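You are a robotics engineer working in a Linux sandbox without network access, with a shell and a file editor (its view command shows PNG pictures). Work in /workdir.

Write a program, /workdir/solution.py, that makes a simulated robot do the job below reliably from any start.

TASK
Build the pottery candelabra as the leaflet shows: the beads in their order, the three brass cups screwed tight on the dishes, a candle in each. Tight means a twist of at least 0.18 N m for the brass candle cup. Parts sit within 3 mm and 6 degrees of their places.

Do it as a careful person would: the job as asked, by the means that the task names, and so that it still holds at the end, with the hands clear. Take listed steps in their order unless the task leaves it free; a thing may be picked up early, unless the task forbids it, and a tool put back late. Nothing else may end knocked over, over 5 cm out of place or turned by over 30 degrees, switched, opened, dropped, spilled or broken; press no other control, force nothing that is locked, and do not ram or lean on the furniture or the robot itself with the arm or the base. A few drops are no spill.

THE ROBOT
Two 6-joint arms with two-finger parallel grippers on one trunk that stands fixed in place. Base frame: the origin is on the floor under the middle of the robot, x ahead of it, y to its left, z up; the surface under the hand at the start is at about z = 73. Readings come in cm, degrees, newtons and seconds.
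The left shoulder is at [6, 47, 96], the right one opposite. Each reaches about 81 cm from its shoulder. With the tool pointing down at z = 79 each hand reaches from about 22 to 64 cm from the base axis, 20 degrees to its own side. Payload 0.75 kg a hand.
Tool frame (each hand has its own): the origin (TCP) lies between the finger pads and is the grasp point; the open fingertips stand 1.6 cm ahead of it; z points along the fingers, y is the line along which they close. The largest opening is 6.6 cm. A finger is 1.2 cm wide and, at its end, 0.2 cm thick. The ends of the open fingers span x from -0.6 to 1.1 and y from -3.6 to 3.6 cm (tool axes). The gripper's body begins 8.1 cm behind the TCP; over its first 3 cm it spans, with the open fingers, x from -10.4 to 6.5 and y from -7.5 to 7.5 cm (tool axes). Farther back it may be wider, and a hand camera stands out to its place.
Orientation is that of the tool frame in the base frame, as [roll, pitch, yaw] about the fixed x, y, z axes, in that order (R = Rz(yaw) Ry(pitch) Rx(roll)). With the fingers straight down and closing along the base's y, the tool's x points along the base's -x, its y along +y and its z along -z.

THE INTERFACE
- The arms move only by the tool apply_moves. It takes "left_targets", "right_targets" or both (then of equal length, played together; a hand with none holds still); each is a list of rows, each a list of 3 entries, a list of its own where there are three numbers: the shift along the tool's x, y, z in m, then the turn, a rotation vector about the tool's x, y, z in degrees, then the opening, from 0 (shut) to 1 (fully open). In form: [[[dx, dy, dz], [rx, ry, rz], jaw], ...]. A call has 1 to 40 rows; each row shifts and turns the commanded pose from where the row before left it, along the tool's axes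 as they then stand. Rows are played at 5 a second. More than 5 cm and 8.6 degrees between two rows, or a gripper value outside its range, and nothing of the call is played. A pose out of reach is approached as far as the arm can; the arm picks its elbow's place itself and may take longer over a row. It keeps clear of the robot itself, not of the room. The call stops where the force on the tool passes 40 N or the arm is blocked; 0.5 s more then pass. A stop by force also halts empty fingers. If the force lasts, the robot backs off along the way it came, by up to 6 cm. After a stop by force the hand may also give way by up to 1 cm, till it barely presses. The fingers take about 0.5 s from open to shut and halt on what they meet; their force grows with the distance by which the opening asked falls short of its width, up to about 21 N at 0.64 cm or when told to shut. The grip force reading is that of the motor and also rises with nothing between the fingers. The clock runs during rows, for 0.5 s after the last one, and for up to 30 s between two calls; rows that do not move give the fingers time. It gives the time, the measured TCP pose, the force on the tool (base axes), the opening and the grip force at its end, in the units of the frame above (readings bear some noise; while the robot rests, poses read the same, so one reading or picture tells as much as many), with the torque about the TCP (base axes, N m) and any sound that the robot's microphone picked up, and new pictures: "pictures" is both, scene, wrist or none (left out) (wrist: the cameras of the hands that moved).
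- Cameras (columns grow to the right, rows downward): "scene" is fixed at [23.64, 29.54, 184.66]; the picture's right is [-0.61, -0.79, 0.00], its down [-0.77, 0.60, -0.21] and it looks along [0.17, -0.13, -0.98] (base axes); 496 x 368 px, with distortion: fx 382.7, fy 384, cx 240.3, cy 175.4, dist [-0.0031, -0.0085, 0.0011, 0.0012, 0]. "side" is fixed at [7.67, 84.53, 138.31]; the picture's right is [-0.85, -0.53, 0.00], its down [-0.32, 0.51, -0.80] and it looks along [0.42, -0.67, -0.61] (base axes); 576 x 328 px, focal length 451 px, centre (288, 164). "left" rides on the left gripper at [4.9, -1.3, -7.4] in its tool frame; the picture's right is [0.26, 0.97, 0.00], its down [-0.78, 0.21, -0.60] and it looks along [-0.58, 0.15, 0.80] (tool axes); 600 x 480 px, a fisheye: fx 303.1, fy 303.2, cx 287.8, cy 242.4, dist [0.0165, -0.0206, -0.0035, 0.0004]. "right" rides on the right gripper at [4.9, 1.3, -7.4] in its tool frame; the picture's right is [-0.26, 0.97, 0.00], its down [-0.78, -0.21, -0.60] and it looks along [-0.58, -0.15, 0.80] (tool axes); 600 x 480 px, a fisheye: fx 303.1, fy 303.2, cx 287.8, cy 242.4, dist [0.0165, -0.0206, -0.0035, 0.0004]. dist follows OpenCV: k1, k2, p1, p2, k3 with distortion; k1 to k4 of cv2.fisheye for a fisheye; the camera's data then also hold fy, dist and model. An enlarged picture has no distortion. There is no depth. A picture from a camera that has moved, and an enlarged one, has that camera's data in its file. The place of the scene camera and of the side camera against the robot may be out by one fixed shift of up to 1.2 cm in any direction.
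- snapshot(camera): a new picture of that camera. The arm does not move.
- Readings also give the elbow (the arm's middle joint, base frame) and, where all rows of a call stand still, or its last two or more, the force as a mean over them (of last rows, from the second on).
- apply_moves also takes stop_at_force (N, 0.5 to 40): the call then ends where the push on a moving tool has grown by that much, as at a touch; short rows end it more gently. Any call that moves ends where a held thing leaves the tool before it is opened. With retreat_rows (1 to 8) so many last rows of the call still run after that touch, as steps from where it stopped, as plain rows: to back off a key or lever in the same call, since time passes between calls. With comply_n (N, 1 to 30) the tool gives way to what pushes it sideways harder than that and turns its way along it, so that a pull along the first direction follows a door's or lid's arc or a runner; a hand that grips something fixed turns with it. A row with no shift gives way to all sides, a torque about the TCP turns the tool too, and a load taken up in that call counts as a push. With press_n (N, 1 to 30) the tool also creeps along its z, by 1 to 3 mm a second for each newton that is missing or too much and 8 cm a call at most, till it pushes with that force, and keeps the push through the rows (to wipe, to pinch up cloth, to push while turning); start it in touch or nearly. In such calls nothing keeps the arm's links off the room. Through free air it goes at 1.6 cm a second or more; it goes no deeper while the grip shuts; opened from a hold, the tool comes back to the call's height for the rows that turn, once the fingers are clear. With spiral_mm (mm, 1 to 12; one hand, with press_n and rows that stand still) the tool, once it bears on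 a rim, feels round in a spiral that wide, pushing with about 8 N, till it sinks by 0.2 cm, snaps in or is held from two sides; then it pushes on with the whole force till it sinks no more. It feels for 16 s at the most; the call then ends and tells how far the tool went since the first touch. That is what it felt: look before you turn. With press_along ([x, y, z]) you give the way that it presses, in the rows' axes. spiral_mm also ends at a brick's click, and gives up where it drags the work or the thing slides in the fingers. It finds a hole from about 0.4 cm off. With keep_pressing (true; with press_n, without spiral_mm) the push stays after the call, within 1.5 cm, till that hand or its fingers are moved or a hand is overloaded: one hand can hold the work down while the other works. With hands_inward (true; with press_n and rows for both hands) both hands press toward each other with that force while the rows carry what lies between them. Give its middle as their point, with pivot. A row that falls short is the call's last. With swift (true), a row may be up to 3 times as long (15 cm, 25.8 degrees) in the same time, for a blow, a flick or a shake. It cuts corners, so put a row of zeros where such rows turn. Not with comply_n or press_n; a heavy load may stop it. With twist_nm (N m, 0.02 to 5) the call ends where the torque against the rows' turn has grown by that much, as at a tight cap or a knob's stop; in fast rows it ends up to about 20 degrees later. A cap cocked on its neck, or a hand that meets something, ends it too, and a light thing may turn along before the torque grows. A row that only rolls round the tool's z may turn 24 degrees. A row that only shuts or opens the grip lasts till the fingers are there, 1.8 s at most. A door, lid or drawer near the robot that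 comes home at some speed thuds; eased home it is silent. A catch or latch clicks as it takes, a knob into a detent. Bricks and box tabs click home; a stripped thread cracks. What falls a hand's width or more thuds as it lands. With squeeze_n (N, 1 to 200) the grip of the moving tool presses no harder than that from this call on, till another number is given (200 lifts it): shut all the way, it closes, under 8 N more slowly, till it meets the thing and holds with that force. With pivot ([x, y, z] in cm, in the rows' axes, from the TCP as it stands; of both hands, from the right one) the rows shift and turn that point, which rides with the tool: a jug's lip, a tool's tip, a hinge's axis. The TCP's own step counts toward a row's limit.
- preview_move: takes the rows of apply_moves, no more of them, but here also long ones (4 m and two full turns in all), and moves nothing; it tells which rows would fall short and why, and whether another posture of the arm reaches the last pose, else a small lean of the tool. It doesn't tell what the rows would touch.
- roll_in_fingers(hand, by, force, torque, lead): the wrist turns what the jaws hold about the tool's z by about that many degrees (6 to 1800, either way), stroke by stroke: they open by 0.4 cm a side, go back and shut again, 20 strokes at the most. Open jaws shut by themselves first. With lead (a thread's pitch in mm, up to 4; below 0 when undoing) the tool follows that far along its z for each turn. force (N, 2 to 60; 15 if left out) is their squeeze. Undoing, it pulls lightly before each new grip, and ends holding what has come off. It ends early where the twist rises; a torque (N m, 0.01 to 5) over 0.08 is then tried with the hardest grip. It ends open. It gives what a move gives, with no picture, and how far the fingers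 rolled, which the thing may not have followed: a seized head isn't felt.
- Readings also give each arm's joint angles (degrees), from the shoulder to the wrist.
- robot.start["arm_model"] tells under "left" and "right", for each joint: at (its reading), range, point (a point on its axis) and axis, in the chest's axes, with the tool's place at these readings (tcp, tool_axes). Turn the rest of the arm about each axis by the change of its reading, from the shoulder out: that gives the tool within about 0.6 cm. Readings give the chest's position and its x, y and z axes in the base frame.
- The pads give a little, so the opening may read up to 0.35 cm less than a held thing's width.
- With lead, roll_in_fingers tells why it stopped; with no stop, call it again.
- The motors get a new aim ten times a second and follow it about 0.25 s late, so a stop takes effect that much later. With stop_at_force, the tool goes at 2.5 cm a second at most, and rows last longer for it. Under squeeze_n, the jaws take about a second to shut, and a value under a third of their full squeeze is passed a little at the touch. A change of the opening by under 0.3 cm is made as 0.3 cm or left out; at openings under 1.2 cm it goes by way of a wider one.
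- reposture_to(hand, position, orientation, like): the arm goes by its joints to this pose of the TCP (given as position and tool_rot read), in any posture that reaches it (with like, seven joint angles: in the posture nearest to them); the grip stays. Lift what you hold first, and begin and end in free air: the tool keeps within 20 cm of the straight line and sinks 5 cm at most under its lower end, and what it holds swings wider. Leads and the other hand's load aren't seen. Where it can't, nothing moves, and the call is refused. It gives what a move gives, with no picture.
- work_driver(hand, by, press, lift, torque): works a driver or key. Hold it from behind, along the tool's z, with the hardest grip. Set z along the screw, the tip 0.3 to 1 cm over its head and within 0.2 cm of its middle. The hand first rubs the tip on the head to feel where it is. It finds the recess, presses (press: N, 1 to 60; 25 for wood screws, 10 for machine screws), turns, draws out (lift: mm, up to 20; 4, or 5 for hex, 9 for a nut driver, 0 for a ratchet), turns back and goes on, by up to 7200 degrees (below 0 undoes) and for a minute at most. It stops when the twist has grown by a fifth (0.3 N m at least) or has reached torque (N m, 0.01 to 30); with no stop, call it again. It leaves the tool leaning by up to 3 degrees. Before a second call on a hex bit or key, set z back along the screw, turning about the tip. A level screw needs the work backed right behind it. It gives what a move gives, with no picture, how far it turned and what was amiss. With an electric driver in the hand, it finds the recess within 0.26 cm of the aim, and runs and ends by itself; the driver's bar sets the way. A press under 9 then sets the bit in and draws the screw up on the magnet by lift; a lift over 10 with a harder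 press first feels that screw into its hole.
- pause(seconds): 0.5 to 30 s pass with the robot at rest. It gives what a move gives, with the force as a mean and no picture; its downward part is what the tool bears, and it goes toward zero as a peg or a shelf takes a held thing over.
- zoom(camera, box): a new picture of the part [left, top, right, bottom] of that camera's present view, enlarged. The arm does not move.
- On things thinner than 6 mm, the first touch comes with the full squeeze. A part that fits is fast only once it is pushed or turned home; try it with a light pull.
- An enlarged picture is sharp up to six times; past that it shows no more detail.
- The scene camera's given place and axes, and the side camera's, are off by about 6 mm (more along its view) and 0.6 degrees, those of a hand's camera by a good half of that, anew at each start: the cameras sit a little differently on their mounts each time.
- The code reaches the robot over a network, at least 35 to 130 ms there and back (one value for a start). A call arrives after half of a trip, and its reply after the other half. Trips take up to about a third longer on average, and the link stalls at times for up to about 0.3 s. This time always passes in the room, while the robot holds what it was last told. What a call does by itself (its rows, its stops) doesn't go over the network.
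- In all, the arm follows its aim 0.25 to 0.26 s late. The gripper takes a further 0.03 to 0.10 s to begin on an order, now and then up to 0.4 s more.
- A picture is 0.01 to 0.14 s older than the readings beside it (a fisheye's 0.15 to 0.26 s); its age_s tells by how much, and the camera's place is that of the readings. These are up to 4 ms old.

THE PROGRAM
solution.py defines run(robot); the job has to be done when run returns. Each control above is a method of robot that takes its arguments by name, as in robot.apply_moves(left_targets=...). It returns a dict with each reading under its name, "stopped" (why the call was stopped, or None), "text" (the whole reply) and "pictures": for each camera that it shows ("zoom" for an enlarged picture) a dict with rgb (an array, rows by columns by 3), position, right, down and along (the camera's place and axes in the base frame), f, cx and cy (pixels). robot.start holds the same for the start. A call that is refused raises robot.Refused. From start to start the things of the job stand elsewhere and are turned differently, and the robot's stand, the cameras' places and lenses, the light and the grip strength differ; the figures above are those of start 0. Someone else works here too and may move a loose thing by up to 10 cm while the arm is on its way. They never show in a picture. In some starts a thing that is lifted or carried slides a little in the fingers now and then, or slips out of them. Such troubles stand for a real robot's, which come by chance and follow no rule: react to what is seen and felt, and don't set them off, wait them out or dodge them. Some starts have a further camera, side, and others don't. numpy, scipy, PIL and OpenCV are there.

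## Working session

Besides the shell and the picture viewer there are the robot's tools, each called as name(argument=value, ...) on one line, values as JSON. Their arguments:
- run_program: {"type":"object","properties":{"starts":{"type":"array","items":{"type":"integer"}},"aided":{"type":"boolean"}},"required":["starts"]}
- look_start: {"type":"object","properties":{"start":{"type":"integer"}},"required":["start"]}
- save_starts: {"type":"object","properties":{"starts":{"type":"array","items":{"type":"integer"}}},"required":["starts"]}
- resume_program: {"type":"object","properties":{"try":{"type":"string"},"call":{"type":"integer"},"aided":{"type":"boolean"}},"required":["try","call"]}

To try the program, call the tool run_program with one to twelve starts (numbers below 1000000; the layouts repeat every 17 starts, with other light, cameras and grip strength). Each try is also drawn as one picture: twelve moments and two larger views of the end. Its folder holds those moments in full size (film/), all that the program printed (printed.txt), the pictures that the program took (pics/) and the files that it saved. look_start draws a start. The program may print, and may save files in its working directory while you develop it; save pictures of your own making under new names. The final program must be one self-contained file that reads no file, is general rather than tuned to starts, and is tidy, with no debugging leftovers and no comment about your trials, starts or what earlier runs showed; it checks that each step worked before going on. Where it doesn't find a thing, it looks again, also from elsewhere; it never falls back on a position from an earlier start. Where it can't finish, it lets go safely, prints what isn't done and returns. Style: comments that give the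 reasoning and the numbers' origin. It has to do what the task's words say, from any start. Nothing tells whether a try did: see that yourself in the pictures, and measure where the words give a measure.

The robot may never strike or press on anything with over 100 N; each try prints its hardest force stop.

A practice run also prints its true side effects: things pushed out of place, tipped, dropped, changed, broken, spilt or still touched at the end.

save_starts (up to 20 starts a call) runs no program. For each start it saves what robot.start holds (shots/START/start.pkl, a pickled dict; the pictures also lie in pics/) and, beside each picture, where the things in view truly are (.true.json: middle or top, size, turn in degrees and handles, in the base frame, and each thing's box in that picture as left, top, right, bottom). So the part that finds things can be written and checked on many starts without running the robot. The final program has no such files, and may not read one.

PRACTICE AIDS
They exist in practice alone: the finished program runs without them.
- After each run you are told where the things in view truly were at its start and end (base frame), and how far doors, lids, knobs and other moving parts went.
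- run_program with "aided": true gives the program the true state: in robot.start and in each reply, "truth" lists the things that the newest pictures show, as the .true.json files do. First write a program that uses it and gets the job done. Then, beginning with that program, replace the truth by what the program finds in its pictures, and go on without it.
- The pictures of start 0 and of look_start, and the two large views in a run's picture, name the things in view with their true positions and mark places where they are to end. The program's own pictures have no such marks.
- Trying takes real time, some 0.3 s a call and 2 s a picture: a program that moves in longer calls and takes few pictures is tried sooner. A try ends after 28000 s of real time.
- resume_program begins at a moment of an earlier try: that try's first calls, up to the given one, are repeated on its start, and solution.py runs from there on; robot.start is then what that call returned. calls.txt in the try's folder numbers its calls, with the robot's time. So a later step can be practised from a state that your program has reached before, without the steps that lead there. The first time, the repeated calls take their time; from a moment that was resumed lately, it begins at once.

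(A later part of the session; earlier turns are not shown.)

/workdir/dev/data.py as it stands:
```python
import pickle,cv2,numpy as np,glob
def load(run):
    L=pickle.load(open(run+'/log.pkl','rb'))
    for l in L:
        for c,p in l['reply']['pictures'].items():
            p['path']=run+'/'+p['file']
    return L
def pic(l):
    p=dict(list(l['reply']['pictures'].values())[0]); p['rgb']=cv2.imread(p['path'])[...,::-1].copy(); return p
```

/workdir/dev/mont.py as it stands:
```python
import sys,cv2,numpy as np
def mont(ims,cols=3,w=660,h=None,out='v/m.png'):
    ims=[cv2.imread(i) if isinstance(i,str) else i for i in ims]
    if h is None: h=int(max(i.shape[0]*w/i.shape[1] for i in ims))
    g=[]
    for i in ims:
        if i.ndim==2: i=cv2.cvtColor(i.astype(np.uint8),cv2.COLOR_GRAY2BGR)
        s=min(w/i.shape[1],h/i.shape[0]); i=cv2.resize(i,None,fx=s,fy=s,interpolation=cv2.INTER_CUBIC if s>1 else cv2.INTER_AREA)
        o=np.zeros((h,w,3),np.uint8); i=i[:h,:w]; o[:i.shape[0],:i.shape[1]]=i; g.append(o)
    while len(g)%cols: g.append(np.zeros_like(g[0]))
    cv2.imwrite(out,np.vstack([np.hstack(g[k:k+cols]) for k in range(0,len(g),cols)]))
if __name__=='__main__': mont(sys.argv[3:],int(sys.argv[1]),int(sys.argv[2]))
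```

View /workdir/v/m.png

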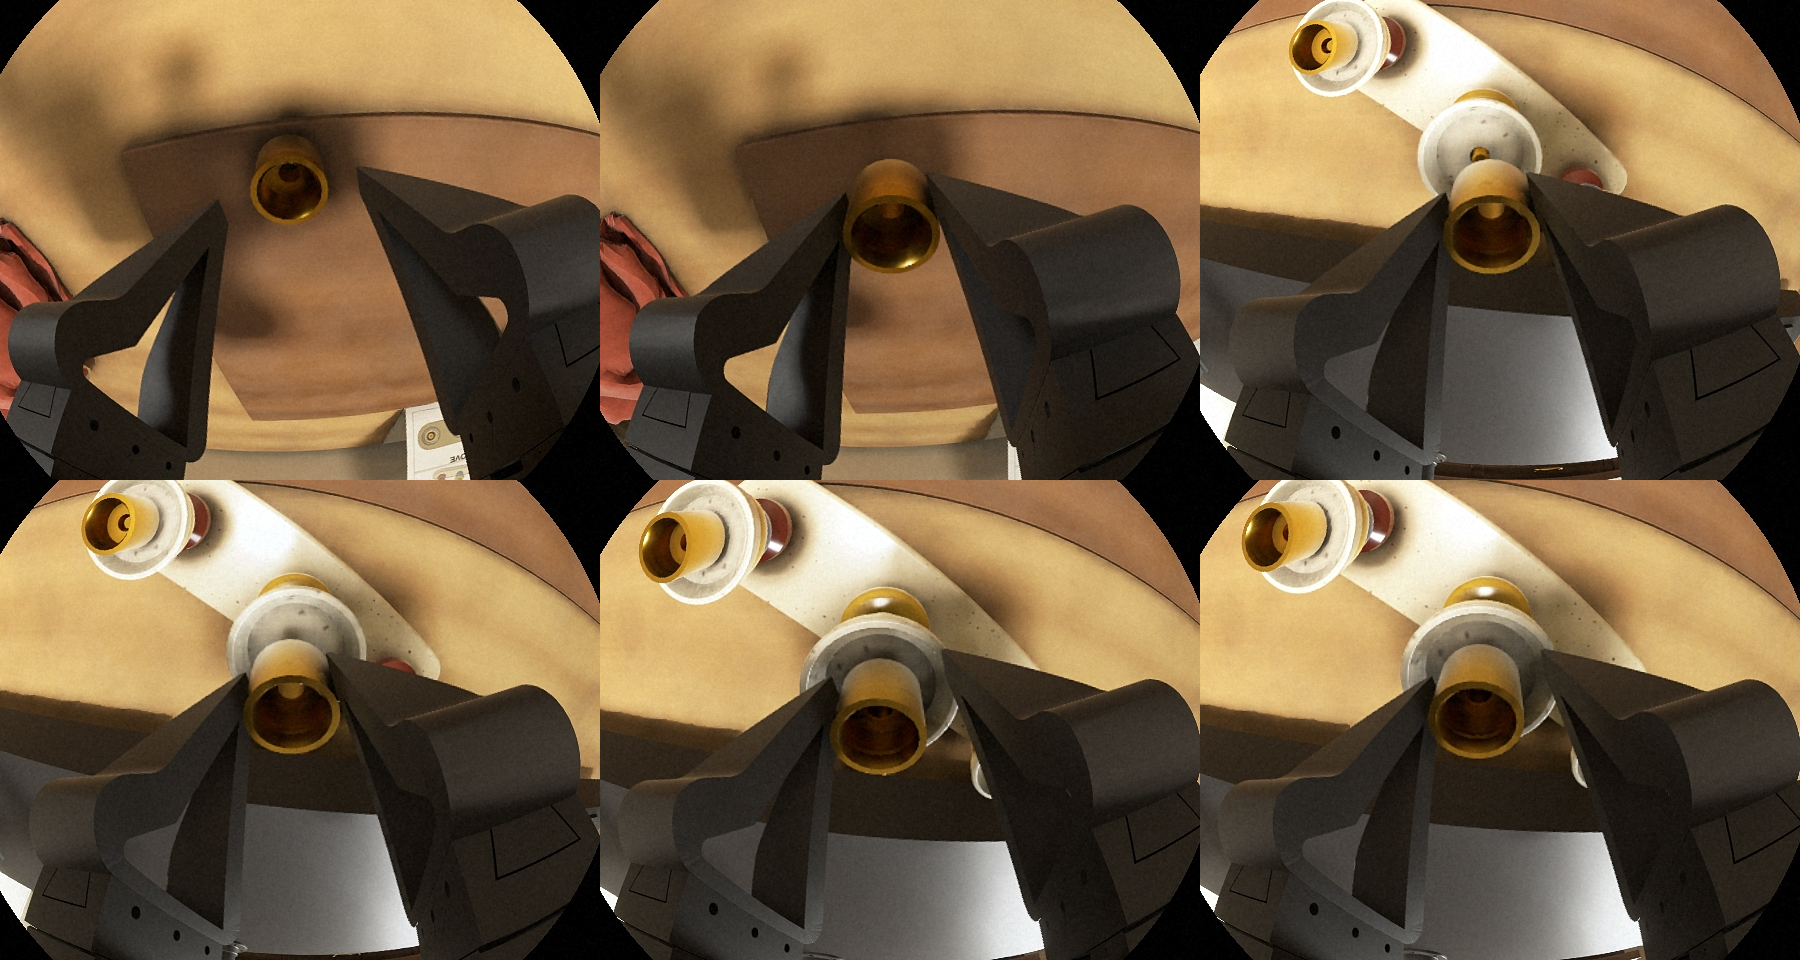

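```bash
cd /workdir; cat src/p1_geometry.py src/p2_outline.py
```

```text
"""Build the pottery candelabra: thread the beads and dishes, screw on the cups, set the candles.

Lengths are in cm and angles in degrees.  A pose is a pair (position, rotation matrix).
"""
from functools import partial
from itertools import product

import cv2
import numpy as np

UP = np.array([0.0, 0.0, 1.0])


class Trouble(Exception):
    """A step did not work; the message says which."""


# ------------------------------------------------------------------------------------ geometry

def unit(v):
    v = np.asarray(v, float)
    return v / np.maximum(np.linalg.norm(v, axis=-1, keepdims=True), 1e-12)


def norm(v):
    return np.linalg.norm(v, axis=-1)


def angle(a, b):
    return np.degrees(np.arccos(np.clip((unit(a) * unit(b)).sum(-1), -1, 1)))


def turn(vector):
    """Rotation matrix of a rotation vector."""
    return cv2.Rodrigues(np.radians(np.array(vector, float)))[0]


def turn_vector(R):
    """Rotation vector of a rotation matrix, exact for small angles too."""
    skew = np.array([R[2, 1] - R[1, 2], R[0, 2] - R[2, 0], R[1, 0] - R[0, 1]]) / 2
    return unit(skew) * np.degrees(np.arctan2(norm(skew), (np.trace(R) - 1) / 2))


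def about(axis, degrees):
    """Rotation matrices about the x (0), y (1) or z (2) axis, for one angle or many."""
    a = np.radians(degrees)
    i, j = (axis + 1) % 3, (axis + 2) % 3
    R = np.zeros(np.shape(a) + (3, 3))
    R[..., axis, axis] = 1
    R[..., i, i] = R[..., j, j] = np.cos(a)
    R[..., j, i], R[..., i, j] = np.sin(a), -np.sin(a)
    return R


def frame(z):
    """Some rotation matrix whose third column lies along z."""
    z = unit(z)
    y = unit(np.cross(z, np.eye(3)[np.abs(z).argmin()]))
    return np.c_[np.cross(y, z), y, z]


def swing(a, b):
    """The shortest rotation that takes direction a to direction b."""
    return turn(unit(np.cross(a, b)) * angle(a, b))


def across(v, axis):
    """The part of v at right angles to the unit vector axis."""
    return v - (v @ axis) * axis


# -------------------------------------------------------------------------------------- shapes

CIRCLE = about(2, np.arange(64) * 360 / 64)[:, :, 0]


def silhouette(cloud, eye, axis=None):
    """The points of a convex cloud that form its outline as seen from eye."""
    X = (cloud - eye) @ frame(cloud.mean(0) - eye if axis is None else axis)
    flat = (1000 * X[:, :2] / np.maximum(X[:, 2:], 0.05)).astype(np.float32)
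    return cloud[cv2.convexHull(flat, returnPoints=False)[:, 0]]


def resample(loop, step):
    """Evenly spaced points on a closed loop, and the loop's direction at each."""
    closed = np.vstack([loop, loop[:1]])
    way = np.r_[0, np.cumsum(norm(np.diff(closed, axis=0)))]
    s = np.arange(step / 2, way[-1], step)

    def at(t):
        return np.stack([np.interp(t % way[-1], way, closed[:, k]) for k in range(3)], -1)
    return at(s), unit(at(s + 0.3 * step) - at(s - 0.3 * step))


class Convex:
    """A convex body, given by its corners, of which only the silhouette is used."""

    def __init__(self, cloud, axis=None):
        self.cloud, self.axis = np.array(cloud, float), axis

    def loops(self, eye):
        return [silhouette(self.cloud, eye, self.axis)]

    def hides(self, points, eye):
        return np.zeros(len(points), bool)


class Turned:
    """A body of revolution about z: its outer profile upward and its inner one downward, as
    (radius, z), and the sharp rings that show as edges in a picture."""

    def __init__(self, outer, inner, rings):
        outer = np.array(outer, float)
        self.radius, self.half = outer[:, 0].max(), np.abs(outer[:, 1]).max()
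        self.outer = outer
        self.cloud = np.vstack([CIRCLE * r + UP * z for r, z in outer])
        self.rings = [CIRCLE * r + UP * z for r, z in rings]
        # The cross-section as a picture of 0.01 cm cells, to look up what is solid.
        self.section = np.zeros((int(self.half * 200) + 3, int(self.radius * 100) + 3), np.uint8)
        polygon = (np.vstack([outer, inner]) + [0, self.half + 0.01]) * 100
        cv2.fillPoly(self.section, [np.round(polygon).astype(np.int32)], 1)

    def loops(self, eye):
        return [silhouette(self.cloud, eye)] + self.rings

    def hides(self, points, eye):
        """Which points have this body between them and the eye."""
        d = unit(eye - points)
        a = np.maximum((d[:, :2] ** 2).sum(1), 1e-9)
        nearest = -(points[:, :2] * d[:, :2]).sum(1) / a
        chord = nearest ** 2 - ((points[:, :2] ** 2).sum(1) - self.radius ** 2) / a
        root = np.sqrt(np.maximum(chord, 0))
        ends = (np.array([[-self.half], [self.half]]) - points[:, 2]) / (d[:, 2] + 1e-9)
        first = np.maximum(np.maximum(nearest - root, ends.min(0)), 0.06)
        last = np.minimum(np.minimum(nearest + root, ends.max(0)), norm(eye - points))
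        k = np.flatnonzero((chord > 0) & (last > first))
        t = first[k, None] + (last - first)[k, None] * np.linspace(0.02, 0.98, 20)
        X = points[k, None] + d[k, None] * t[..., None]
        row = ((X[..., 2] + self.half) * 100 + 1.5).astype(int)
        column = (norm(X[..., :2]) * 100 + 0.5).astype(int)
        hidden = np.zeros(len(points), bool)
        hidden[k] = self.section[np.clip(row, 0, self.section.shape[0] - 1),
                                 np.minimum(column, self.section.shape[1] - 1)].any(1)
        return hidden


# The sizes below were measured on enlarged pictures of the parts.  z is from a part's middle.
BORE, CHAMFER, ROD_RADIUS = 0.47, 0.125, 0.39


def bead(radii, heights, rings=()):
    """A bead from the upper half of its profile; the lower half mirrors it."""
    upper = list(zip(radii, heights))
    top = heights[-1]
    mouth = [(BORE + CHAMFER, top), (BORE, top - CHAMFER)]
    rings = mouth + list(rings)

    def mirrored(profile):
        return [(r, -z) for r, z in profile[::-1]]
    return Turned(mirrored(upper) + upper, mouth + mirrored(mouth), rings + mirrored(rings))


def candle(foot):
    """A candle from the lower end of its profile, with its wick as one more edge."""
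    shape = Turned(foot + [(1.0, 2.8), (0.13, 3.4)], [(0, 3.4), (0, foot[0][1])], [(1.0, 2.8)])
    shape.rings.append(np.outer([3.4, 4.05], UP))
    return shape


QUARTER = np.linspace(0, 1, 7)
SHAPES = {
    'diamond': bead([2.1, 1.2], [0.4, 1.2], [(2.1, 0.4), (1.2, 1.2)]),
    'ball': bead(np.sqrt(1.9 ** 2 - (1.9 ** 2 - 1.1 ** 2) * QUARTER ** 2), 1.6 * QUARTER),
    'barrel': bead(1.65 - 0.47 * QUARTER ** 2, 2.5 * QUARTER, [(1.18, 2.5)]),
    'disc': bead(2.17 + 0.33 * np.cos(QUARTER * np.pi / 2),
                 0.37 + 0.33 * np.sin(QUARTER * np.pi / 2)),
    'dish': Turned([(2.3, -0.65), (2.79, -0.29), (2.9, 0.58), (2.83, 0.65)],
                   [(2.68, 0.65), (2.6, 0.61), (2.1, -0.15), (BORE, -0.15), (BORE, -0.52),
                    (BORE + CHAMFER, -0.65)],
                   [(2.6, 0.61), (2.1, -0.15), (BORE, -0.15), (BORE, -0.52),
                    (BORE + CHAMFER, -0.65)]),
    'cup': Turned([(1.08, -1.48), (1.36, -1.2), (1.36, 1.48)],
                  [(1.16, 1.48), (1.04, 1.1), (1.04, -0.2), (0.4, -0.2), (0.4, -1.48)],
                  [(1.36, 1.48), (1.15, 1.48), (0.4, -0.2), (1.08, -1.48), (0.4, -1.48)]),
    'candle': candle([(0.88, -3.4), (1.0, -3.27)]),
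}
# What shows of a part in its place: a candle's foot is hidden in its cup.
MOUNTED = SHAPES | {'candle': candle([(1.0, -1.72)])}

# How much higher the next part's foot sits than this one's: cups and candles sit in a hollow.
RISE = {kind: 2 * shape.half for kind, shape in SHAPES.items()} | {'dish': 0.5, 'cup': 1.28}

# The base's own frame: the origin is at the middle rod's foot and x points to the round end.
PLATE_THICKNESS, PLATE_HALF_WIDTH = 1.83, 4.38
ROD_X = (-10.0, 0.0, 10.0)
ROD_LENGTH = (8.35, 10.95, 8.35)


def plate():
    """The base's plate: one end is a half circle, the other has rounded corners."""
    w, corner = PLATE_HALF_WIDTH, 2.15
    arcs = ((14.29 - w, 0, w, -90, 90, 13), (corner - 14.18, w - corner, corner, 90, 180, 7),
            (corner - 14.18, corner - w, corner, 180, 270, 7))
    edge = ((0.3, 0), (0.09, -0.09), (0, -0.3), (0, 0.25 - PLATE_THICKNESS),
            (0.25, -PLATE_THICKNESS))
    return Convex(np.vstack([about(2, np.linspace(a0, a1, n))[:, :, 0] * (r - inset) + [x, y, z]
                             for inset, z in edge for x, y, r, a0, a1, n in arcs]), -UP)


def rod(length):
    h, tip = length / 2, ROD_RADIUS - 0.09
    return Turned([(ROD_RADIUS, -h), (ROD_RADIUS, h - 0.09), (tip, h)], [(0, h), (0, -h)],
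                  [(tip, h)])


def alone(shape):
    """A model is a list of (shape, offset) that move as one."""
    return [(shape, np.zeros(3))]


BARE_BASE = alone(plate()) + [(rod(h), np.array([x, 0, h / 2])) for x, h in zip(ROD_X, ROD_LENGTH)]

# Sections of a finger in the tool's frame: z, least and greatest x, and least and greatest y
# counted from half the opening.  They were measured in the hand cameras' pictures.
FINGER = ((1.66, -0.2, 0.79, 0.0, 0.19), (-2.96, -1.8, 1.73, 0.43, 2.19),
          (-4.3, -2.7, 2.9, 0.5, 2.8), (-7.0, -3.0, 3.0, 0.7, 3.0))
FULL_OPENING = 6.6


def fingers(opening, sections=FINGER):
    return [(Convex([(x, side * (opening / 2 + y), z) for z, x0, x1, y0, y1 in sections
                     for x in (x0, x1) for y in (y0, y1)]), np.zeros(3)) for side in (1, -1)]


# ---------------------------------------------------------------- fitting outlines to pictures

BURNT = 0.35                         # what an edge counts where the picture is too bright for it
UNSEEN = 38                          # a weak edge, assumed wherever a picture shows nothing


class View:
    """A picture together with the place of its camera (axes: right, down, along as rows)."""

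    def __init__(self, picture, eye, axes):
        self.rgb, self.eye, self.axes = picture['rgb'], eye, axes
        self.focal = np.array([picture['f'], picture.get('fy', picture['f'])])
        self.centre = np.array([picture['cx'], picture['cy']]) - 0.5   # to pixel indices
        self.fisheye = picture['dist'] if picture.get('model') == 'fisheye' else None
        self.smooth = cv2.GaussianBlur(self.rgb.astype(np.float32), (0, 0), 0.7)
        self.mask = np.zeros(self.rgb.shape[:2], np.uint8)             # 1 where nothing counts
        if self.fisheye is not None:
            self.mask += 1
            cv2.circle(self.mask, tuple(int(c) for c in self.centre), 310, 0, -1)  # lit circle
        self.burnt = cv2.erode((self.rgb[..., 1] > 244).astype(np.uint8), np.ones((3, 3)))
        self.edge_maps = None

    def project(self, points):
        X = (points - self.eye) @ self.axes.T
        if self.fisheye is None:
            return self.centre + self.focal * X[..., :2] / np.maximum(X[..., 2:], 1e-3)
        r = np.maximum(norm(X[..., :2]), 1e-9)[..., None]
        theta = np.arctan2(r, X[..., 2:])
        bend = np.polyval(np.r_[self.fisheye[::-1], 1], np.minimum(theta, 1.3) ** 2)
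        return self.centre + self.focal * X[..., :2] / r * theta * bend

    def shows(self, pixels):
        height, width = self.mask.shape
        u, v = pixels[..., 0].astype(int), pixels[..., 1].astype(int)
        inside = (u > 2) & (v > 2) & (u < width - 3) & (v < height - 3)
        return inside & (self.mask[np.clip(v, 0, height - 1), np.clip(u, 0, width - 1)] == 0)

    def region(self, model, p, R, grow=0):
        """The pixels that a model covers, as a picture of 0 and 1."""
        covered = np.zeros_like(self.mask)
        for shape, offset in model:
            cloud = (shape.cloud + offset) @ R.T + p
            # The outline of what lies behind a fisheye would run right round its picture.
            if ((cloud - self.eye) @ self.axes[2]).max() > 0:
                pixels = self.project(resample(silhouette(cloud, self.eye), 0.2)[0])
                cv2.fillPoly(covered, [np.round(np.clip(pixels, -3000, 3000)).astype(np.int32)], 1)
        disc = cv2.getStructuringElement(cv2.MORPH_ELLIPSE, (2 * abs(grow) + 1,) * 2)
        return (cv2.dilate if grow > 0 else cv2.erode)(covered, disc)

    def cover(self, model, p, R, grow=4):
        """Leave out what lies behind this model."""
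        self.mask |= self.region(model, p, R, grow)

    def edges(self):
        """For each of eight directions, how much of an edge there is at each pixel (0 to 255)."""
        if self.edge_maps is None:
            image = cv2.GaussianBlur(self.smooth, (0, 0), 1.2)
            level = 4 * (cv2.GaussianBlur(self.smooth, (0, 0), 5) + 25)
            gx, gy = (cv2.Sobel(image, cv2.CV_32F, i, 1 - i) / level for i in (1, 0))
            slopes = [norm(gx * np.float32(np.cos(a)) + gy * np.float32(np.sin(a)))
                      for a in np.arange(8) * np.pi / 8]
            self.edge_maps = np.empty((8,) + self.mask.shape, np.uint8)
            for k in range(8):
                edge = np.maximum(slopes[k] - slopes[k - 4], 0)
                edge = cv2.dilate(255 * edge / (edge + 0.08), np.ones((3, 3)))
                edge = cv2.GaussianBlur(edge, (0, 0), 1.5)
                self.edge_maps[k] = np.where(self.mask, UNSEEN, edge.round())
        return self.edge_maps


def contour(model, eye, step):
    """Visible points on a model's edges, and the edges' directions there."""
    points, tangents, owners = [], [], []
    for i, (shape, offset) in enumerate(model):
        for j, loop in enumerate(shape.loops(eye - offset)):
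            P, T = resample(loop, step)
            seen = ~shape.hides(P, eye - offset) if j else np.ones(len(P), bool)
            points.append(P[seen] + offset)
            tangents.append(T[seen])
            owners.append(np.full(seen.sum(), i))
    P, T, owner = np.vstack(points), np.vstack(tangents), np.concatenate(owners)
    seen = np.ones(len(P), bool)
    if len(model) > 1:
        for i, (shape, offset) in enumerate(model):
            seen &= ~(shape.hides(P - offset, eye - offset) & (owner != i))
    return P[seen], T[seen]


def nearest_edges(view, pixels, normals, reach):
    """Along each normal, the signed way to the best edge nearby and its strength (0 to 1)."""
    half = int(np.ceil(2.5 * reach)) + 2
    way = np.arange(-half, half + 1.0)
    beside = (normals[:, ::-1] * [1, -1])[:, None, None] * np.array([-1.5, 0, 1.5])[:, None]
    grid = pixels[:, None, None] + normals[:, None, None] * way[:, None, None] + beside
    grid = grid.astype(np.float32).reshape(len(pixels), -1, 2)
    colour = cv2.remap(view.smooth, grid[..., 0], grid[..., 1], cv2.INTER_LINEAR,
                       borderMode=cv2.BORDER_REPLICATE).reshape(len(pixels), -1, 3, 3).mean(2)
    # Contrast relative to the local colour, so that light and shade count alike.
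    slope = norm((colour[:, 2:] - colour[:, :-2]) / (colour.mean(1, keepdims=True) + 25))
    before, here, after = slope[:, :-2], slope[:, 1:-1], slope[:, 2:]
    peak = (here >= before) & (here > after)
    shift = way[2:-2] + peak * 0.5 * (before - after) / np.minimum(before - 2 * here + after, -1e-9)
    strength = peak * here ** 2 / (here ** 2 + 0.07 ** 2)     # grain gives well under 0.07
    best = (strength * (1 + here) * np.exp(-0.5 * (shift / reach) ** 2)).argmax(1)
    rows = np.arange(len(pixels))
    return shift[rows, best], strength[rows, best]


def belief(shift, tilt, R=np.eye(3)):
    """Inverse covariance of a pose from its spreads along and about the axes of R."""
    spreads = np.r_[np.ones(3) * shift, np.ones(3) * tilt]
    axes = np.kron(np.eye(2), R)
    return axes @ np.diag(1 / spreads ** 2) @ axes.T


class Fit:
    """The pose at which a model's edges lie on those of a picture.

    It starts at `start`, looks for edges within ever fewer pixels (`reaches`), and is held
    to the pose `expected` by the inverse covariance `weight`.  score is the share of the
    model's visible edge that was found, and info the inverse covariance that the picture gave.
    """

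    def __init__(self, view, model, start, weight, reaches=(8, 5, 3, 2, 1.5), expected=None,
                 step=0.2):
        (p, R), (p0, R0) = start, expected or start
        self.p, self.R, self.score, self.length = p, R, 0.0, 0.0
        for reach in reaches:
            P, T = contour(model, (view.eye - p) @ R, step)
            X = P @ R.T + p
            pixels = view.project(X)
            seen = view.shows(pixels)
            if seen.sum() < 8:
                return
            X, T, pixels = X[seen], T[seen] @ R.T, pixels[seen]
            motion = (view.project(X[:, None] + 0.01 * np.eye(3)) - pixels[:, None]) / 0.01
            normals = unit((T[:, None] @ motion)[:, 0])[:, ::-1] * [1, -1]
            misses, strength = nearest_edges(view, pixels, normals, reach)
            pull = (motion @ normals[..., None])[..., 0]
            J = np.c_[pull, np.radians(np.cross(X - p, pull))]
            back, change = np.r_[p0 - p, turn_vector(R0 @ R.T)], np.zeros(6)
            # An edge errs alike over some 2 cm of its length, by about a third of the reach.
            worth = step / 2 / (reach / 3) ** 2
            for scale in reach * np.array([1, 0.6, 0.4]):     # stray edges count less and less
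                trust = strength / (1 + ((misses - J @ change) / scale) ** 2) ** 2 * worth
                self.info = (J.T * trust) @ J
                change = np.linalg.solve(self.info + weight, (J.T * trust) @ misses + weight @ back)
            p, R = p + change[:3], turn(change[3:]) @ R
        # Where the picture is burnt out to white no edge can show, which tells nothing either way.
        self.found = np.maximum(strength * np.exp(-0.5 * (misses - J @ change) ** 2),
                                BURNT * view.burnt[tuple(pixels.round().astype(int).T[::-1])])
        self.p, self.R, self.pixels = p, R, pixels
        self.score, self.length = self.found.mean(), len(pixels) * step

    def plain_share(self):
        """The score with edges that fall together in the picture counted once, and how many
        points then count."""
        if not self.length:
            return 0.0, 0.0
        counts = 1 / np.exp(-0.5 * (norm(self.pixels[:, None] - self.pixels) / 1.5) ** 2).sum(1)
        return self.found @ counts / counts.sum(), counts.sum()

    def merit(self):
        """For comparing fits of a part that lie differently: a longer outline proves more."""
        share, count = self.plain_share()
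        return share * count ** 0.25


def search(view, model, p, R, radius, count=2, step=0.25):
    """The best few places for a model within `radius` pixels of p, at the same distance."""
    radius = 2 * min(int(radius) // 2, 100)
    P, T = contour(model, (view.eye - p) @ R, step)
    X = P @ R.T + p
    pixels = view.project(X)
    run = view.project(X + T @ R.T * 0.01) - pixels
    bins = np.round(np.arctan2(run[:, 1], run[:, 0]) * 8 / np.pi + 4).astype(int) % 8
    beyond = np.maximum(-pixels, pixels - view.mask.shape[::-1]).max(1)    # the picture's border
    near = beyond < 190
    pad = radius + 2 + int(beyond[near].max(initial=0))
    edges = np.pad(view.edges(), ((0, 0), (pad, pad), (pad, pad)), constant_values=UNSEEN)
    votes = np.zeros((radius + 1, radius + 1), np.int32)
    for (u, v), k in zip(np.round(pixels[near]).astype(int) + pad, bins[near]):
        votes += edges[k, v - radius:v + radius + 1:2, u - radius:u + radius + 1:2]
    places = []
    for _ in range(count):
        v, u = np.unravel_index(votes.argmax(), votes.shape)
        votes[max(0, v - 5):v + 6, max(0, u - 5):u + 6] = 0
        goal, place = view.project(p) + 2 * np.array([u, v]) - radius, p
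        for _ in range(4):
            sideways = frame(place - view.eye)[:, :2].T
            motion = (view.project(place + 0.01 * sideways) - view.project(place)) / 0.01
            place = place + np.linalg.solve(motion.T, goal - view.project(place)) @ sideways
            place = view.eye + unit(place - view.eye) * norm(p - view.eye)
        places.append(place)
    return places


def best(fits):
    return max(fits, key=lambda fit: fit.score)
```

```bash
cd /workdir; cat src/p3_arm.py src/p4_base.py
```

```text
# ------------------------------------------------------------------------------------- the arms

# The links, as robot.start["arm_model"] gives them: the elbow sits 6 cm off the upper arm's line.
UPPER_ARM, FOREARM, HAND = np.array([6.0, 0.0, 30.0]), 30.0, 19.975
LONGEST = 59.3                       # shoulder to wrist; 60.6 with the elbow quite straight
LOWEST = np.array([-170, -100, 14, -150, 7, -168])     # joint ranges, kept off their ends and
HIGHEST = np.array([170, 69.8, 165, 150, 122, 168])    # off the straight wrist
ROW_SHIFT, ROW_TURN, MOST_ROWS = 4.8, 8.3, 40          # just under what apply_moves accepts
# A joint lags its aim by SAG times the weight's leverage on it, and by FRICTION against its way.
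SAG = np.array([0, 0.45, 0.42, 0, 1.6, 0])
FRICTION = np.array([0.24, 0.25, 0.4, 0.16, 0.17, 0.33])
LOADED_FRICTION = np.array([0, 0.2, 0, 0, 0, 0])
DOWN = np.diag([-1.0, 1.0, -1.0])    # fingers down, the hand's camera toward the robot


def leaning(bearing, lean):
    """Tool axes with the fingers tipped by `lean` from straight down toward `bearing`."""
    return about(2, bearing) @ about(1, -np.asarray(lean)) @ DOWN


class Arm:
    """One arm.  Its poses and joint angles are the true ones: the readings plus `zero`."""

    def __init__(self, robot, side):
        self.robot, self.side = robot, side
        self.sign = -1 if side == 'left' else 1
        self.shoulder = (np.array(robot.start['chest position'])
                         + robot.start['arm_model'][side]['point'][1])
        self.zero = np.zeros(6)
        self.way = np.zeros(6)       # the way that each joint last went, from -1 to 1
        self.bias = np.zeros(6)      # the lag that the last free move showed beyond the model's
        self.jaw = 1.0
        self.parked = self.calibrated = self.camera_known = False
        self.held = None             # the Thing in the fingers, its pose in the tool's frame
        self.note(robot.start)
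        self.lose_aim()
        p, R = self.forward(self.read)
        picture = robot.start['pictures'][side]
        self.eye = (picture['position'] - p) @ R                     # the camera on the tool
        self.axes = np.array([picture[k] for k in ('right', 'down', 'along')]) @ R

    # ---- kinematics, for one pose or many

    def links(self, q):
        """The joints' axes, a point on each, and the tool's pose."""
        q = np.asarray(q, float)
        R = np.broadcast_to(np.eye(3), q.shape[:-1] + (3, 3))
        p = np.broadcast_to(self.shoulder, q.shape[:-1] + (3,))
        axes, points = [], []
        for j, (axis, link) in enumerate(((2, 0 * UP), (1, UPPER_ARM), (1, FOREARM * UP),
                                          (2, 0 * UP), (1, 0 * UP), (2, HAND * UP))):
            sign = self.sign if axis == 2 else 1
            axes.append(sign * R[..., axis])
            points.append(p)
            R = R @ about(axis, sign * q[..., j])
            p = p + R @ link
        return np.stack(axes, -2), np.stack(points, -2), p, R

    def forward(self, q):
        return self.links(q)[2:]

    def inverse(self, p, R):
        """Joint angles with the elbow up; a pose out of reach gives a straight elbow."""
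        wrist = p - HAND * R[..., 2] - self.shoulder
        upper, offset = norm(UPPER_ARM), np.arctan2(UPPER_ARM[0], UPPER_ARM[2])
        bend = np.arccos(np.clip((norm(wrist) ** 2 - upper ** 2 - FOREARM ** 2)
                                 / (2 * upper * FOREARM), -1, 1))
        tip = (np.arctan2(norm(wrist[..., :2]), wrist[..., 2])
               - np.arctan2(FOREARM * np.sin(bend), upper + FOREARM * np.cos(bend)))
        bearing = np.arctan2(wrist[..., 1], wrist[..., 0])
        forearm = about(2, np.degrees(bearing)) @ about(1, np.degrees(tip + bend))
        M = np.swapaxes(forearm, -1, -2) @ R
        return np.degrees(np.stack([
            self.sign * bearing, tip - offset, bend + offset,
            self.sign * np.arctan2(M[..., 1, 2], M[..., 0, 2]),
            np.arccos(np.clip(M[..., 2, 2], -1, 1)),
            self.sign * np.arctan2(M[..., 2, 1], -M[..., 2, 0])], -1))

    def spare(self, p, R):
        """How far within reach a pose is, in cm or in units of 5 degrees; below 0 if out."""
        q = self.inverse(p, R) - self.zero
        return np.minimum(LONGEST - norm(p - HAND * R[..., 2] - self.shoulder),
                          np.minimum(q - LOWEST, HIGHEST - q).min(-1) / 5)

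    def jacobian(self, q, point):
        """Shift of a point riding on the tool, and the tool's turn, per degree of each joint."""
        axes, points, _, _ = self.links(q)
        return np.c_[np.radians(np.cross(axes, point - points)), axes].T

    def bearing(self, point):
        return np.degrees(np.arctan2(*(point - self.shoulder)[1::-1]))

    # ---- readings

    def note(self, reply):
        roll, pitch, yaw = reply[self.side + '_tool_rot']
        self.read = self.inverse(np.array(reply[self.side + '_position']),
                                 about(2, yaw) @ about(1, pitch) @ about(0, roll))
        self.opening = reply[self.side + '_finger_gap']
        self.reply = reply
        return reply

    @property
    def q(self):
        return self.read + self.zero

    @property
    def pose(self):
        return self.forward(self.q)

    def picture(self):
        """The hand camera's picture that came with the last move, or else a new one."""
        return (self.reply.get('pictures', {}).pop(self.side, None)
                or self.robot.snapshot(camera=self.side)['pictures'][self.side])

    def view(self, picture=None):
        """What the hand's camera sees, with the fingers masked."""
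        p, R = self.pose
        view = View(picture or self.picture(), p + R @ self.eye, self.axes @ R.T)
        view.cover(fingers(self.opening, FINGER[:3]), p, R)
        view.cover(fingers(self.opening, FINGER[2:]), p, R, grow=10)
        return view

    def find_camera(self, pictures):
        """Correct the camera's place on the tool by where the open fingers show in it."""
        tips, given = fingers(FULL_OPENING, FINGER[:2]), (np.zeros(3), np.eye(3))
        roots, fits = fingers(FULL_OPENING, ((-1.9, -2, 2, 0, 2.2),) + FINGER[2:]), []
        for picture in pictures:
            # The cameras sit some 0.35 cm and 0.35 degrees off, so five times that is searched.
            view = View(picture, self.eye, self.axes)
            places = [p for depth in np.linspace(-0.2, 0.2, 11)
                      for p in search(view, tips, -depth * self.eye, np.eye(3), 90)]
            lit = view.mask
            for p in places:
                view.mask = lit | view.region(roots, p, np.eye(3), 4)    # their shape is rough
                fits.append(Fit(view, tips, (p, np.eye(3)), belief(1.5, 0.3),
                                (6, 4, 3, 2, 1.5, 1.5), given, 0.1))
        fit = best(fits)
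        debug('camera', self.side, fit.p, turn_vector(fit.R), np.sort([f.score for f in fits])[::-1][[0, 1, 3, 8]])  #DEV
        if fit.score < 0.75:
            raise Trouble(f'the {self.side} fingers do not show in their camera')
        self.eye, self.axes = (self.eye - fit.p) @ fit.R, self.axes @ fit.R
        self.camera_known = True

    # ---- motion

    def lag_at(self, q, way):
        """By how much the aim has to lead the joints when they go this way."""
        axes, points, _, R = self.links(q)
        # The weights of upper arm, forearm and hand, on a lever of 30 cm.
        centres = ((0.8, points[1:3].mean(0), 1), (0.7, points[2:4].mean(0), 2),
                   (1.0, points[4] + 8 * R[:, 2], 5))
        load = sum(weight * (np.cross(centre - points, UP) * axes).sum(1) * (np.arange(6) <= last)
                   for weight, centre, last in centres) / 30
        return SAG * load + (FRICTION + LOADED_FRICTION * np.abs(load)) * way + self.bias

    def lose_aim(self):
        """At the start and after a stop, the commanded angles can only be guessed."""
        self.way = np.zeros(6)
        self.aim, self.aim_known = self.read + self.lag_at(self.q, 0), False

    def jump(self, q):
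        """Go to q by the robot's own planning.  This also makes the aim known again."""
        self.bias, self.way = np.zeros(6), np.zeros(6)
        aim = q - self.zero + self.lag_at(q, 0)
        p, R = self.forward(aim)
        orientation = np.degrees([np.arctan2(R[2, 1], R[2, 2]), -np.arcsin(R[2, 0]),
                                  np.arctan2(R[1, 0], R[0, 0])])
        self.note(self.robot.reposture_to(hand=self.side, position=p.tolist(),
                                          orientation=orientation.tolist(),
                                          like=np.insert(aim, 2, 0).tolist()))
        self.aim, self.aim_known = aim, True

    def play(self, rows, picture=False, **options):
        """Send rows to the robot.  Falling short is trouble, as is a stop not asked for."""
        while rows:
            now, rows = rows[:MOST_ROWS], rows[MOST_ROWS:]
            reply = self.note(self.robot.apply_moves(
                pictures='wrist' if picture and not rows else 'none',
                **{self.side + '_targets': now}, **options))
            if reply['stopped']:
                debug('stopped', reply['stopped'])  #DEV
                self.lose_aim()
                if 'left the tool' in reply['stopped']:
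                    self.held = None
                if 'twist_nm' in options and 'torque' in reply['stopped']:
                    break
                raise Trouble(reply['stopped'].split(';')[0])
            if 'hand out of reach' in reply['text']:
                debug('short', [k for k in reply['text'].split('\n') if 'out of reach' in k])  #DEV
                self.lose_aim()
                raise Trouble(f'the {self.side} hand could not go all the way')
        return reply

    def follow(self, path, picture=False, rest=0, free=True):
        """Go through these joint angles, about one row each.

        The aim leads each joint by its lag.  What is left over at the end of a `free` move,
        one that ends in touch with nothing, is added to that lead.
        """
        rows, last = [], self.q
        for q in path:
            self.way = np.clip(self.way + (q - last) / 0.04, -1, 1)
            last, goal = q, q - self.zero + self.lag_at(q, self.way)
            rows += self.rows(self.aim, goal)
            self.aim = goal
        # A fisheye's picture is up to 0.26 s old, so the hand rests for two rows before it.
        self.play(rows + [[[0, 0, 0], [0, 0, 0], self.jaw]] * max(rest, 2 * picture), picture)
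        debug('  follow', self.side, len(rows), 'miss', last - self.q, 'xyz', self.pose[0] - self.forward(last)[0], 'F', self.reply[self.side + '_wrist_force'], '' if free else 'touch')  #DEV
        if free:
            self.bias = np.clip(self.bias + last - self.q, -1.5, 1.5)
            self.aim_known &= np.abs(self.bias).max() < 1.5

    def rows(self, start, end):
        """Rows for apply_moves that take the aim from one set of joint angles to another."""
        for count in range(1, 200):
            p, R = self.forward(np.linspace(start, end, count + 1))
            shifts = [R[i].T @ (p[i + 1] - p[i]) for i in range(count)]
            turns = [turn_vector(R[i].T @ R[i + 1]) for i in range(count)]
            if norm(shifts).max() < ROW_SHIFT and norm(turns).max() < ROW_TURN:
                break
        return [[(s / 100).tolist(), t.tolist(), self.jaw] for s, t in zip(shifts, turns)]

    def line(self, start, end):
        """Joint angles along the straight way between two poses."""
        (p0, R0), (p1, R1) = start, end
        twist = turn_vector(R1 @ R0.T)
        t = np.linspace(0, 1, int(norm(p1 - p0) + norm(twist) / 3) + 2)
        turns = np.array([turn(twist * k) for k in t])
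        return self.inverse(p0 + (p1 - p0) * t[:, None], turns @ R0)

    def glide(self, path, pace=4.0, **options):
        """Follow a close-set joint path at `pace` cm a row, easing in and out against swinging."""
        p, R = self.forward(path)
        turns = np.degrees(norm(np.diff(R, axis=0).reshape(-1, 9))) / np.sqrt(2)
        way = np.r_[0, np.cumsum(np.maximum(norm(np.diff(p, axis=0)) / pace, turns / 7.5) + 1e-6)]
        count = int(way[-1]) + 1 + (2 if pace > 1 else 0)
        steps = np.minimum(np.minimum(np.arange(count), np.arange(count)[::-1]) * 0.35 + 0.3, 1)
        marks = np.cumsum(steps) / steps.sum() * way[-1]
        self.follow(np.array([np.interp(marks, way, joint) for joint in path.T]).T, **options)

    def move(self, p, R=None, pace=2.0, **options):
        """Go straight to a pose; without R the tool keeps its direction."""
        path = self.line(self.pose, (p, self.pose[1] if R is None else R))
        if np.abs(np.diff(path, axis=0)).max() > 40:
            raise Trouble(f'the {self.side} wrist would have to flip over')
        self.glide(path, pace, **options)

    def miss(self, point, goal):
        """The way from a point given in the tool's frame to a goal."""
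        p, R = self.pose
        return goal - p - R @ point

    def steer(self, point, goal, axis, step, free=True):
        """Take a step along `axis`, and edge a point of the tool toward the line through `goal`.

        The wrist does the edging: the big joints stick and overshoot when they are reversed.
        """
        p, R = self.pose
        sideways = frame(axis)[:, :2].T
        joints = np.array([[0.05, 0, 0, 0, 0, 0], [0, 0, 0, 0, 0.5, 0],
                           [0, 0, 0, 1, 0, -np.cos(np.radians(self.q[4]))]]).T
        J = sideways @ self.jacobian(self.q, p + R @ point)[:3] @ joints
        edge = J.T @ np.linalg.solve(J @ J.T + 0.02 ** 2 * np.eye(2),
                                     sideways @ self.miss(point, goal))
        self.follow([self.inverse(p + step * axis, R) + 0.7 * joints @ edge], free=free)

    def settle(self, point, goal, axis, within):
        """Bring a point of the tool onto the line through `goal` along `axis`."""
        for _ in range(4):
            if norm(across(self.miss(point, goal), axis)) > within:
                self.steer(point, goal, axis, 0)
        debug('settle %.2f' % norm(across(self.miss(point, goal), axis)))  #DEV

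    def thread(self, point, goal, axis, depth):
        """Lower a point of the tool through `goal` to this depth.  Tells whether it got there."""
        last, held_up = np.inf, 0
        for _ in range(24):
            miss = self.miss(point, goal)
            height, off = -miss @ axis, norm(across(miss, axis))
            stuck, last = last - height < 0.08, height
            held_up += stuck
            debug('    thread', frame(axis).T @ -miss, held_up, self.reply[self.side + '_wrist_force'])  #DEV
            if height < -depth or held_up > 7 or off > 0.9:
                break
            # A step of 0.4 cm pushes with some 6 N; much more would swing a part in the fingers.
            # Caught on a chamfer, it is edged round in a small circle until it slips in.
            aside = 0.25 * (stuck and held_up > 1) * frame(axis) @ about(2, 135 * held_up)[:, 0]
            self.steer(point, goal + aside, axis, -0.25 - stuck * (0.08 + 0.03 * held_up),
                       free=height > 0.4)
        return height < -depth and off < 0.45

    def grip(self, opening):
        """Set the fingers' opening and give them time to get there."""
        self.jaw = min(opening / FULL_OPENING, 1.0)
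        self.follow([], rest=3, free=False)

    def release(self, opening):
        """Let go, taking the strain off the joints so that the hand doesn't spring away."""
        self.way = np.zeros(6)
        self.follow([self.q], free=False)
        self.held = None
        self.grip(opening)

    def roll(self, by, pace, **options):
        """Turn the last joint alone, clockwise as the tool looks, at `pace` degrees a row.

        Returns the torque against that turn afterwards, in N m.
        """
        count = int(abs(by) / pace) + 1
        self.aim = self.aim + np.eye(6)[5] * self.sign * by
        self.play([[[0, 0, 0], [0, 0, by / count], self.jaw]] * count, **options)
        return -self.forward(self.read)[1][:, 2] @ self.reply[self.side + '_moment']


# ------------------------------------------------------------------ the base, and arm calibration

class Base:
    """The candelabra as built so far, and a Kalman filter on its pose and both arms' zeros.

    The arms are a few degrees off their readings, mostly through wrong joint zeros.  Each
    sighting of the base from another posture tells more of these.
    """
    ZERO_SPREAD = [1.5, 1.0, 1.0, 4.0, 1.5, 3.0]
    PLAY = np.array([0.07, 0.07, 0.1, 0.2, 0.2, 0.2])     # gear play, which no reading shows
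    SCATTER = np.array([0.03, 0.03, 0.03, 0.1, 0.1, 0.1])  # of a fit, in place and in turn

    def __init__(self, arms, p, R):
        self.arms, self.p, self.R = arms, p, R
        self.stacks = [[], [], []]                        # the kinds on each rod, from below
        self.ends_known = False                           # from overhead they look alike
        self.covariance = np.diag(np.r_[self.ZERO_SPREAD * 2, np.zeros(6)] ** 2)
        self.loosen([2.0, 2.0, 0.5, 3.0, 3.0, 3.0])

    def loosen(self, spread):
        """Allow for the base having moved by about so much."""
        self.covariance[12:, 12:] += np.diag(np.square(spread))

    def seat(self, index, kind, level=None):
        """Height over the plate of the middle of a part that sits at this level of a stack."""
        below = self.stacks[index][:level]
        return sum(RISE[k] for k in below) + SHAPES[kind].half

    def top(self, index):
        """The middle of a stack's top part, in the base's frame."""
        return np.array([ROD_X[index], 0, self.seat(index, self.stacks[index][-1], -1)])

    def mouth(self, index, kind):
        """Height over the plate at which a part's foot has to enter: a rod's tip or a cup's rim."""
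        if kind == 'candle':
            return self.seat(index, 'cup', -1) + SHAPES['cup'].half
        return ROD_LENGTH[index]

    def rods(self):
        return self.p + np.outer(ROD_X, self.R[:, 0])

    @property
    def yaw(self):
        return np.degrees(np.arctan2(self.R[1, 0], self.R[0, 0]))

    def model(self):
        return BARE_BASE + [(SHAPES[kind], np.array([ROD_X[i], 0, self.seat(i, kind, level)]))
                            for i, stack in enumerate(self.stacks)
                            for level, kind in enumerate(stack)]

    def match(self, view, R, spread):
        """The best fit in a view, for a pose that is expected with this covariance."""
        weight, model, expected = np.linalg.inv(spread), self.model(), (self.p, R)
        doubt = np.sqrt(np.linalg.eigvalsh(spread[:3, :3])[-1])
        fit = Fit(view, model, expected, weight, (8, 5, 3, 2, 1.5, 1.5))
        if doubt < 0.25 and fit.score > 0.6:
            return fit
        # Too unsure for a fit from one guess: search the picture at several tilts.
        variances, ways = np.linalg.eigh(spread[3:, 3:])
        tilts = [0 * UP] + [sign * np.sqrt(v) * way for v, way in zip(variances, ways.T)
                            for sign in (1, -1) if v > 1.5 ** 2]
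        radius = 20 + 3 * doubt * view.focal[0] / norm(self.p - view.eye)
        starts = [(p, turn(tilt) @ R) for tilt in tilts
                  for p in search(view, model, self.p, turn(tilt) @ R, radius, 1, 0.5)]
        rough = best(Fit(view, model, start, weight, (14, 10, 8, 6, 4, 3, 2), expected, 0.5)
                     for start in starts)
        fine = Fit(view, model, (rough.p, rough.R), weight, (4, 3, 2, 1.5, 1.5), expected)
        return best([fit, fine])

    def sight(self, arm, view):
        """Fit the base in a hand's view and learn from it.

        Returns the base's pose as this arm sees it right now, play included.
        """
        slot = 6 * self.arms.index(arm)
        J = arm.jacobian(arm.q, self.p)
        C = np.zeros((6, 18))
        C[:, slot:slot + 6], C[:, 12:] = -J, np.eye(6)
        S = C @ self.covariance @ C.T + (J * self.PLAY ** 2) @ J.T + np.diag(self.SCATTER ** 2)
        weight, fit = np.linalg.inv(S), self.match(view, self.R, S)
        if not self.ends_known:
            other = self.match(view, self.R @ about(2, 180), S)
            debug('ends %.2f %.2f' % (fit.score, other.score))  #DEV
            if other.score > fit.score:
                fit, self.R = other, self.R @ about(2, 180)
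        surprise = np.r_[fit.p - self.p, turn_vector(fit.R @ self.R.T)]
        debug('sight', arm.side, 'score %.2f len %.0f doubt %.2f' % (fit.score, fit.length, np.sqrt(np.linalg.eigvalsh(S[:3, :3])[-1])), surprise)  #DEV
        show('base', view, fit)  #DEV
        self.fit = fit  #DEV
        # A hand that leans far over may see only a rod's tip, which then has to fit closely.
        if fit.score < 0.5 or fit.length < (6 if fit.score > 0.8 else 15):
            raise Trouble('the base is not where it was expected')
        self.ends_known = True
        gain = self.covariance @ C.T @ weight
        change = gain @ surprise
        self.covariance -= gain @ (S - np.linalg.inv(weight + fit.info)) @ gain.T
        self.covariance[:12, :12] += np.eye(12) * 0.02 ** 2   # keeps the filter from setting hard
        seen_from, was = arm.pose, (fit.p, fit.R)
        for i, each in enumerate(self.arms):
            each.zero = each.zero + change[6 * i:6 * i + 6]
        self.p, self.R = self.p + change[12:15], turn(change[15:]) @ self.R
        shift = arm.pose[1] @ seen_from[1].T
        return arm.pose[0] + shift @ (was[0] - seen_from[0]), shift @ was[1]
```

save_starts(starts=[4107,4098])

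```text
shots/4107: start.pkl, pics/000_scene.true.json, pics/000_right.true.json, pics/000_left.true.json, pics/000_side.true.json
shots/4098: start.pkl, pics/000_scene.true.json, pics/000_right.true.json, pics/000_left.true.json, pics/000_side.true.json
```

```bash
cd /workdir; cat dev/env.py; cat dev/mk.sh; ls dev | paste -s; cat src/p0* 2>/dev/null | head -80
```

```text
import os, sys, glob, pickle, json, time
os.environ['DEVOUT']='1'; sys.path.insert(0,'/workdir/dev')
for _f in sorted(glob.glob('/workdir/src/p*.py'))+['/workdir/dev/hook.py']: exec(compile(open(_f).read(),_f,'exec'))
from mont import mont
from data import load, pic
class Fake:
    def __init__(s,start): s.start=start
def calls(run):
    out=[]; f=open(run+'/calls.pkl','rb')
    while True:
        try: l=pickle.load(f)
        except EOFError: return out
        for p in l['reply']['pictures'].values(): p['path']=run+'/'+p['file']
        out.append(l)
def withrgb(p): p=dict(p); p['rgb']=cv2.imread(p['path'])[...,::-1].copy(); return p
#!/bin/bash
# mk.sh [experiment.py [state.pkl]]
cd /workdir
cat src/p*.py dev/hook.py > solution.py
[ -n "$2" ] && python -c "import sys,zlib,base64;print('STATE=%r'%base64.b64encode(zlib.compress(open('$2','rb').read())))" >> solution.py
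[ -n "$1" ] && cat $1 >> solution.py
python -m py_compile solution.py
cal.pkl	crop.py	data.py	e1.py	e10.py	e2.py	e3.py	e4.py	e5.py	e6.py	e7.py	e8.py	e9.py	env.py	exp_common.py	final.sh	hook.py	lagdata.py	lib0.py	lint.py	loc.pkl	mk.sh	mont.py	mosaics.pkl	obs.pkl	refine.py	replay.py	shapefit.py	src_022	src_024	src_025	src_027	src_028	src_030	sub.py	sv_1.pkl	sv_14.pkl	sv_16.pkl	sv_17.pkl	sv_206.pkl	sv_207.pkl	sv_212.pkl	sv_213.pkl	sv_214.pkl	sv_215.pkl	sv_216.pkl	sv_217.pkl	sv_218.pkl	sv_219.pkl	sv_22.pkl	sv_220.pkl	sv_26.pkl	sv_29.pkl	sv_30.pkl	sv_32.pkl	sv_7.pkl	sv_8.pkl	t1.py	t10.py	t11.py	t12.py	t13.py	t14.py	t15.py	t16.py	t17.py	t18.py	t19.py	t2.py	t20.py	t21.py	t22.py	t23.py	t24.py	t25.py	t26.py	t27.py	t28.py	t29.py	t3.py	t30.py	t31.py	t32.py	t32_0.pkl	t32_1.pkl	t33.py	t34.py	t35.py	t36.py	t37.py	t38.py	t4.py	t40.py	t41.py	t42.py	t43.py	t44.py	t45.py	t46.py	t47.py	t5.py	t6.py	t7.py	t8.py	t9.py	top.pkl	tw1.py	tw_p2.py	tw_plot.py	vis0.py	x1.py	x2.py	x3.py	x4.py
```

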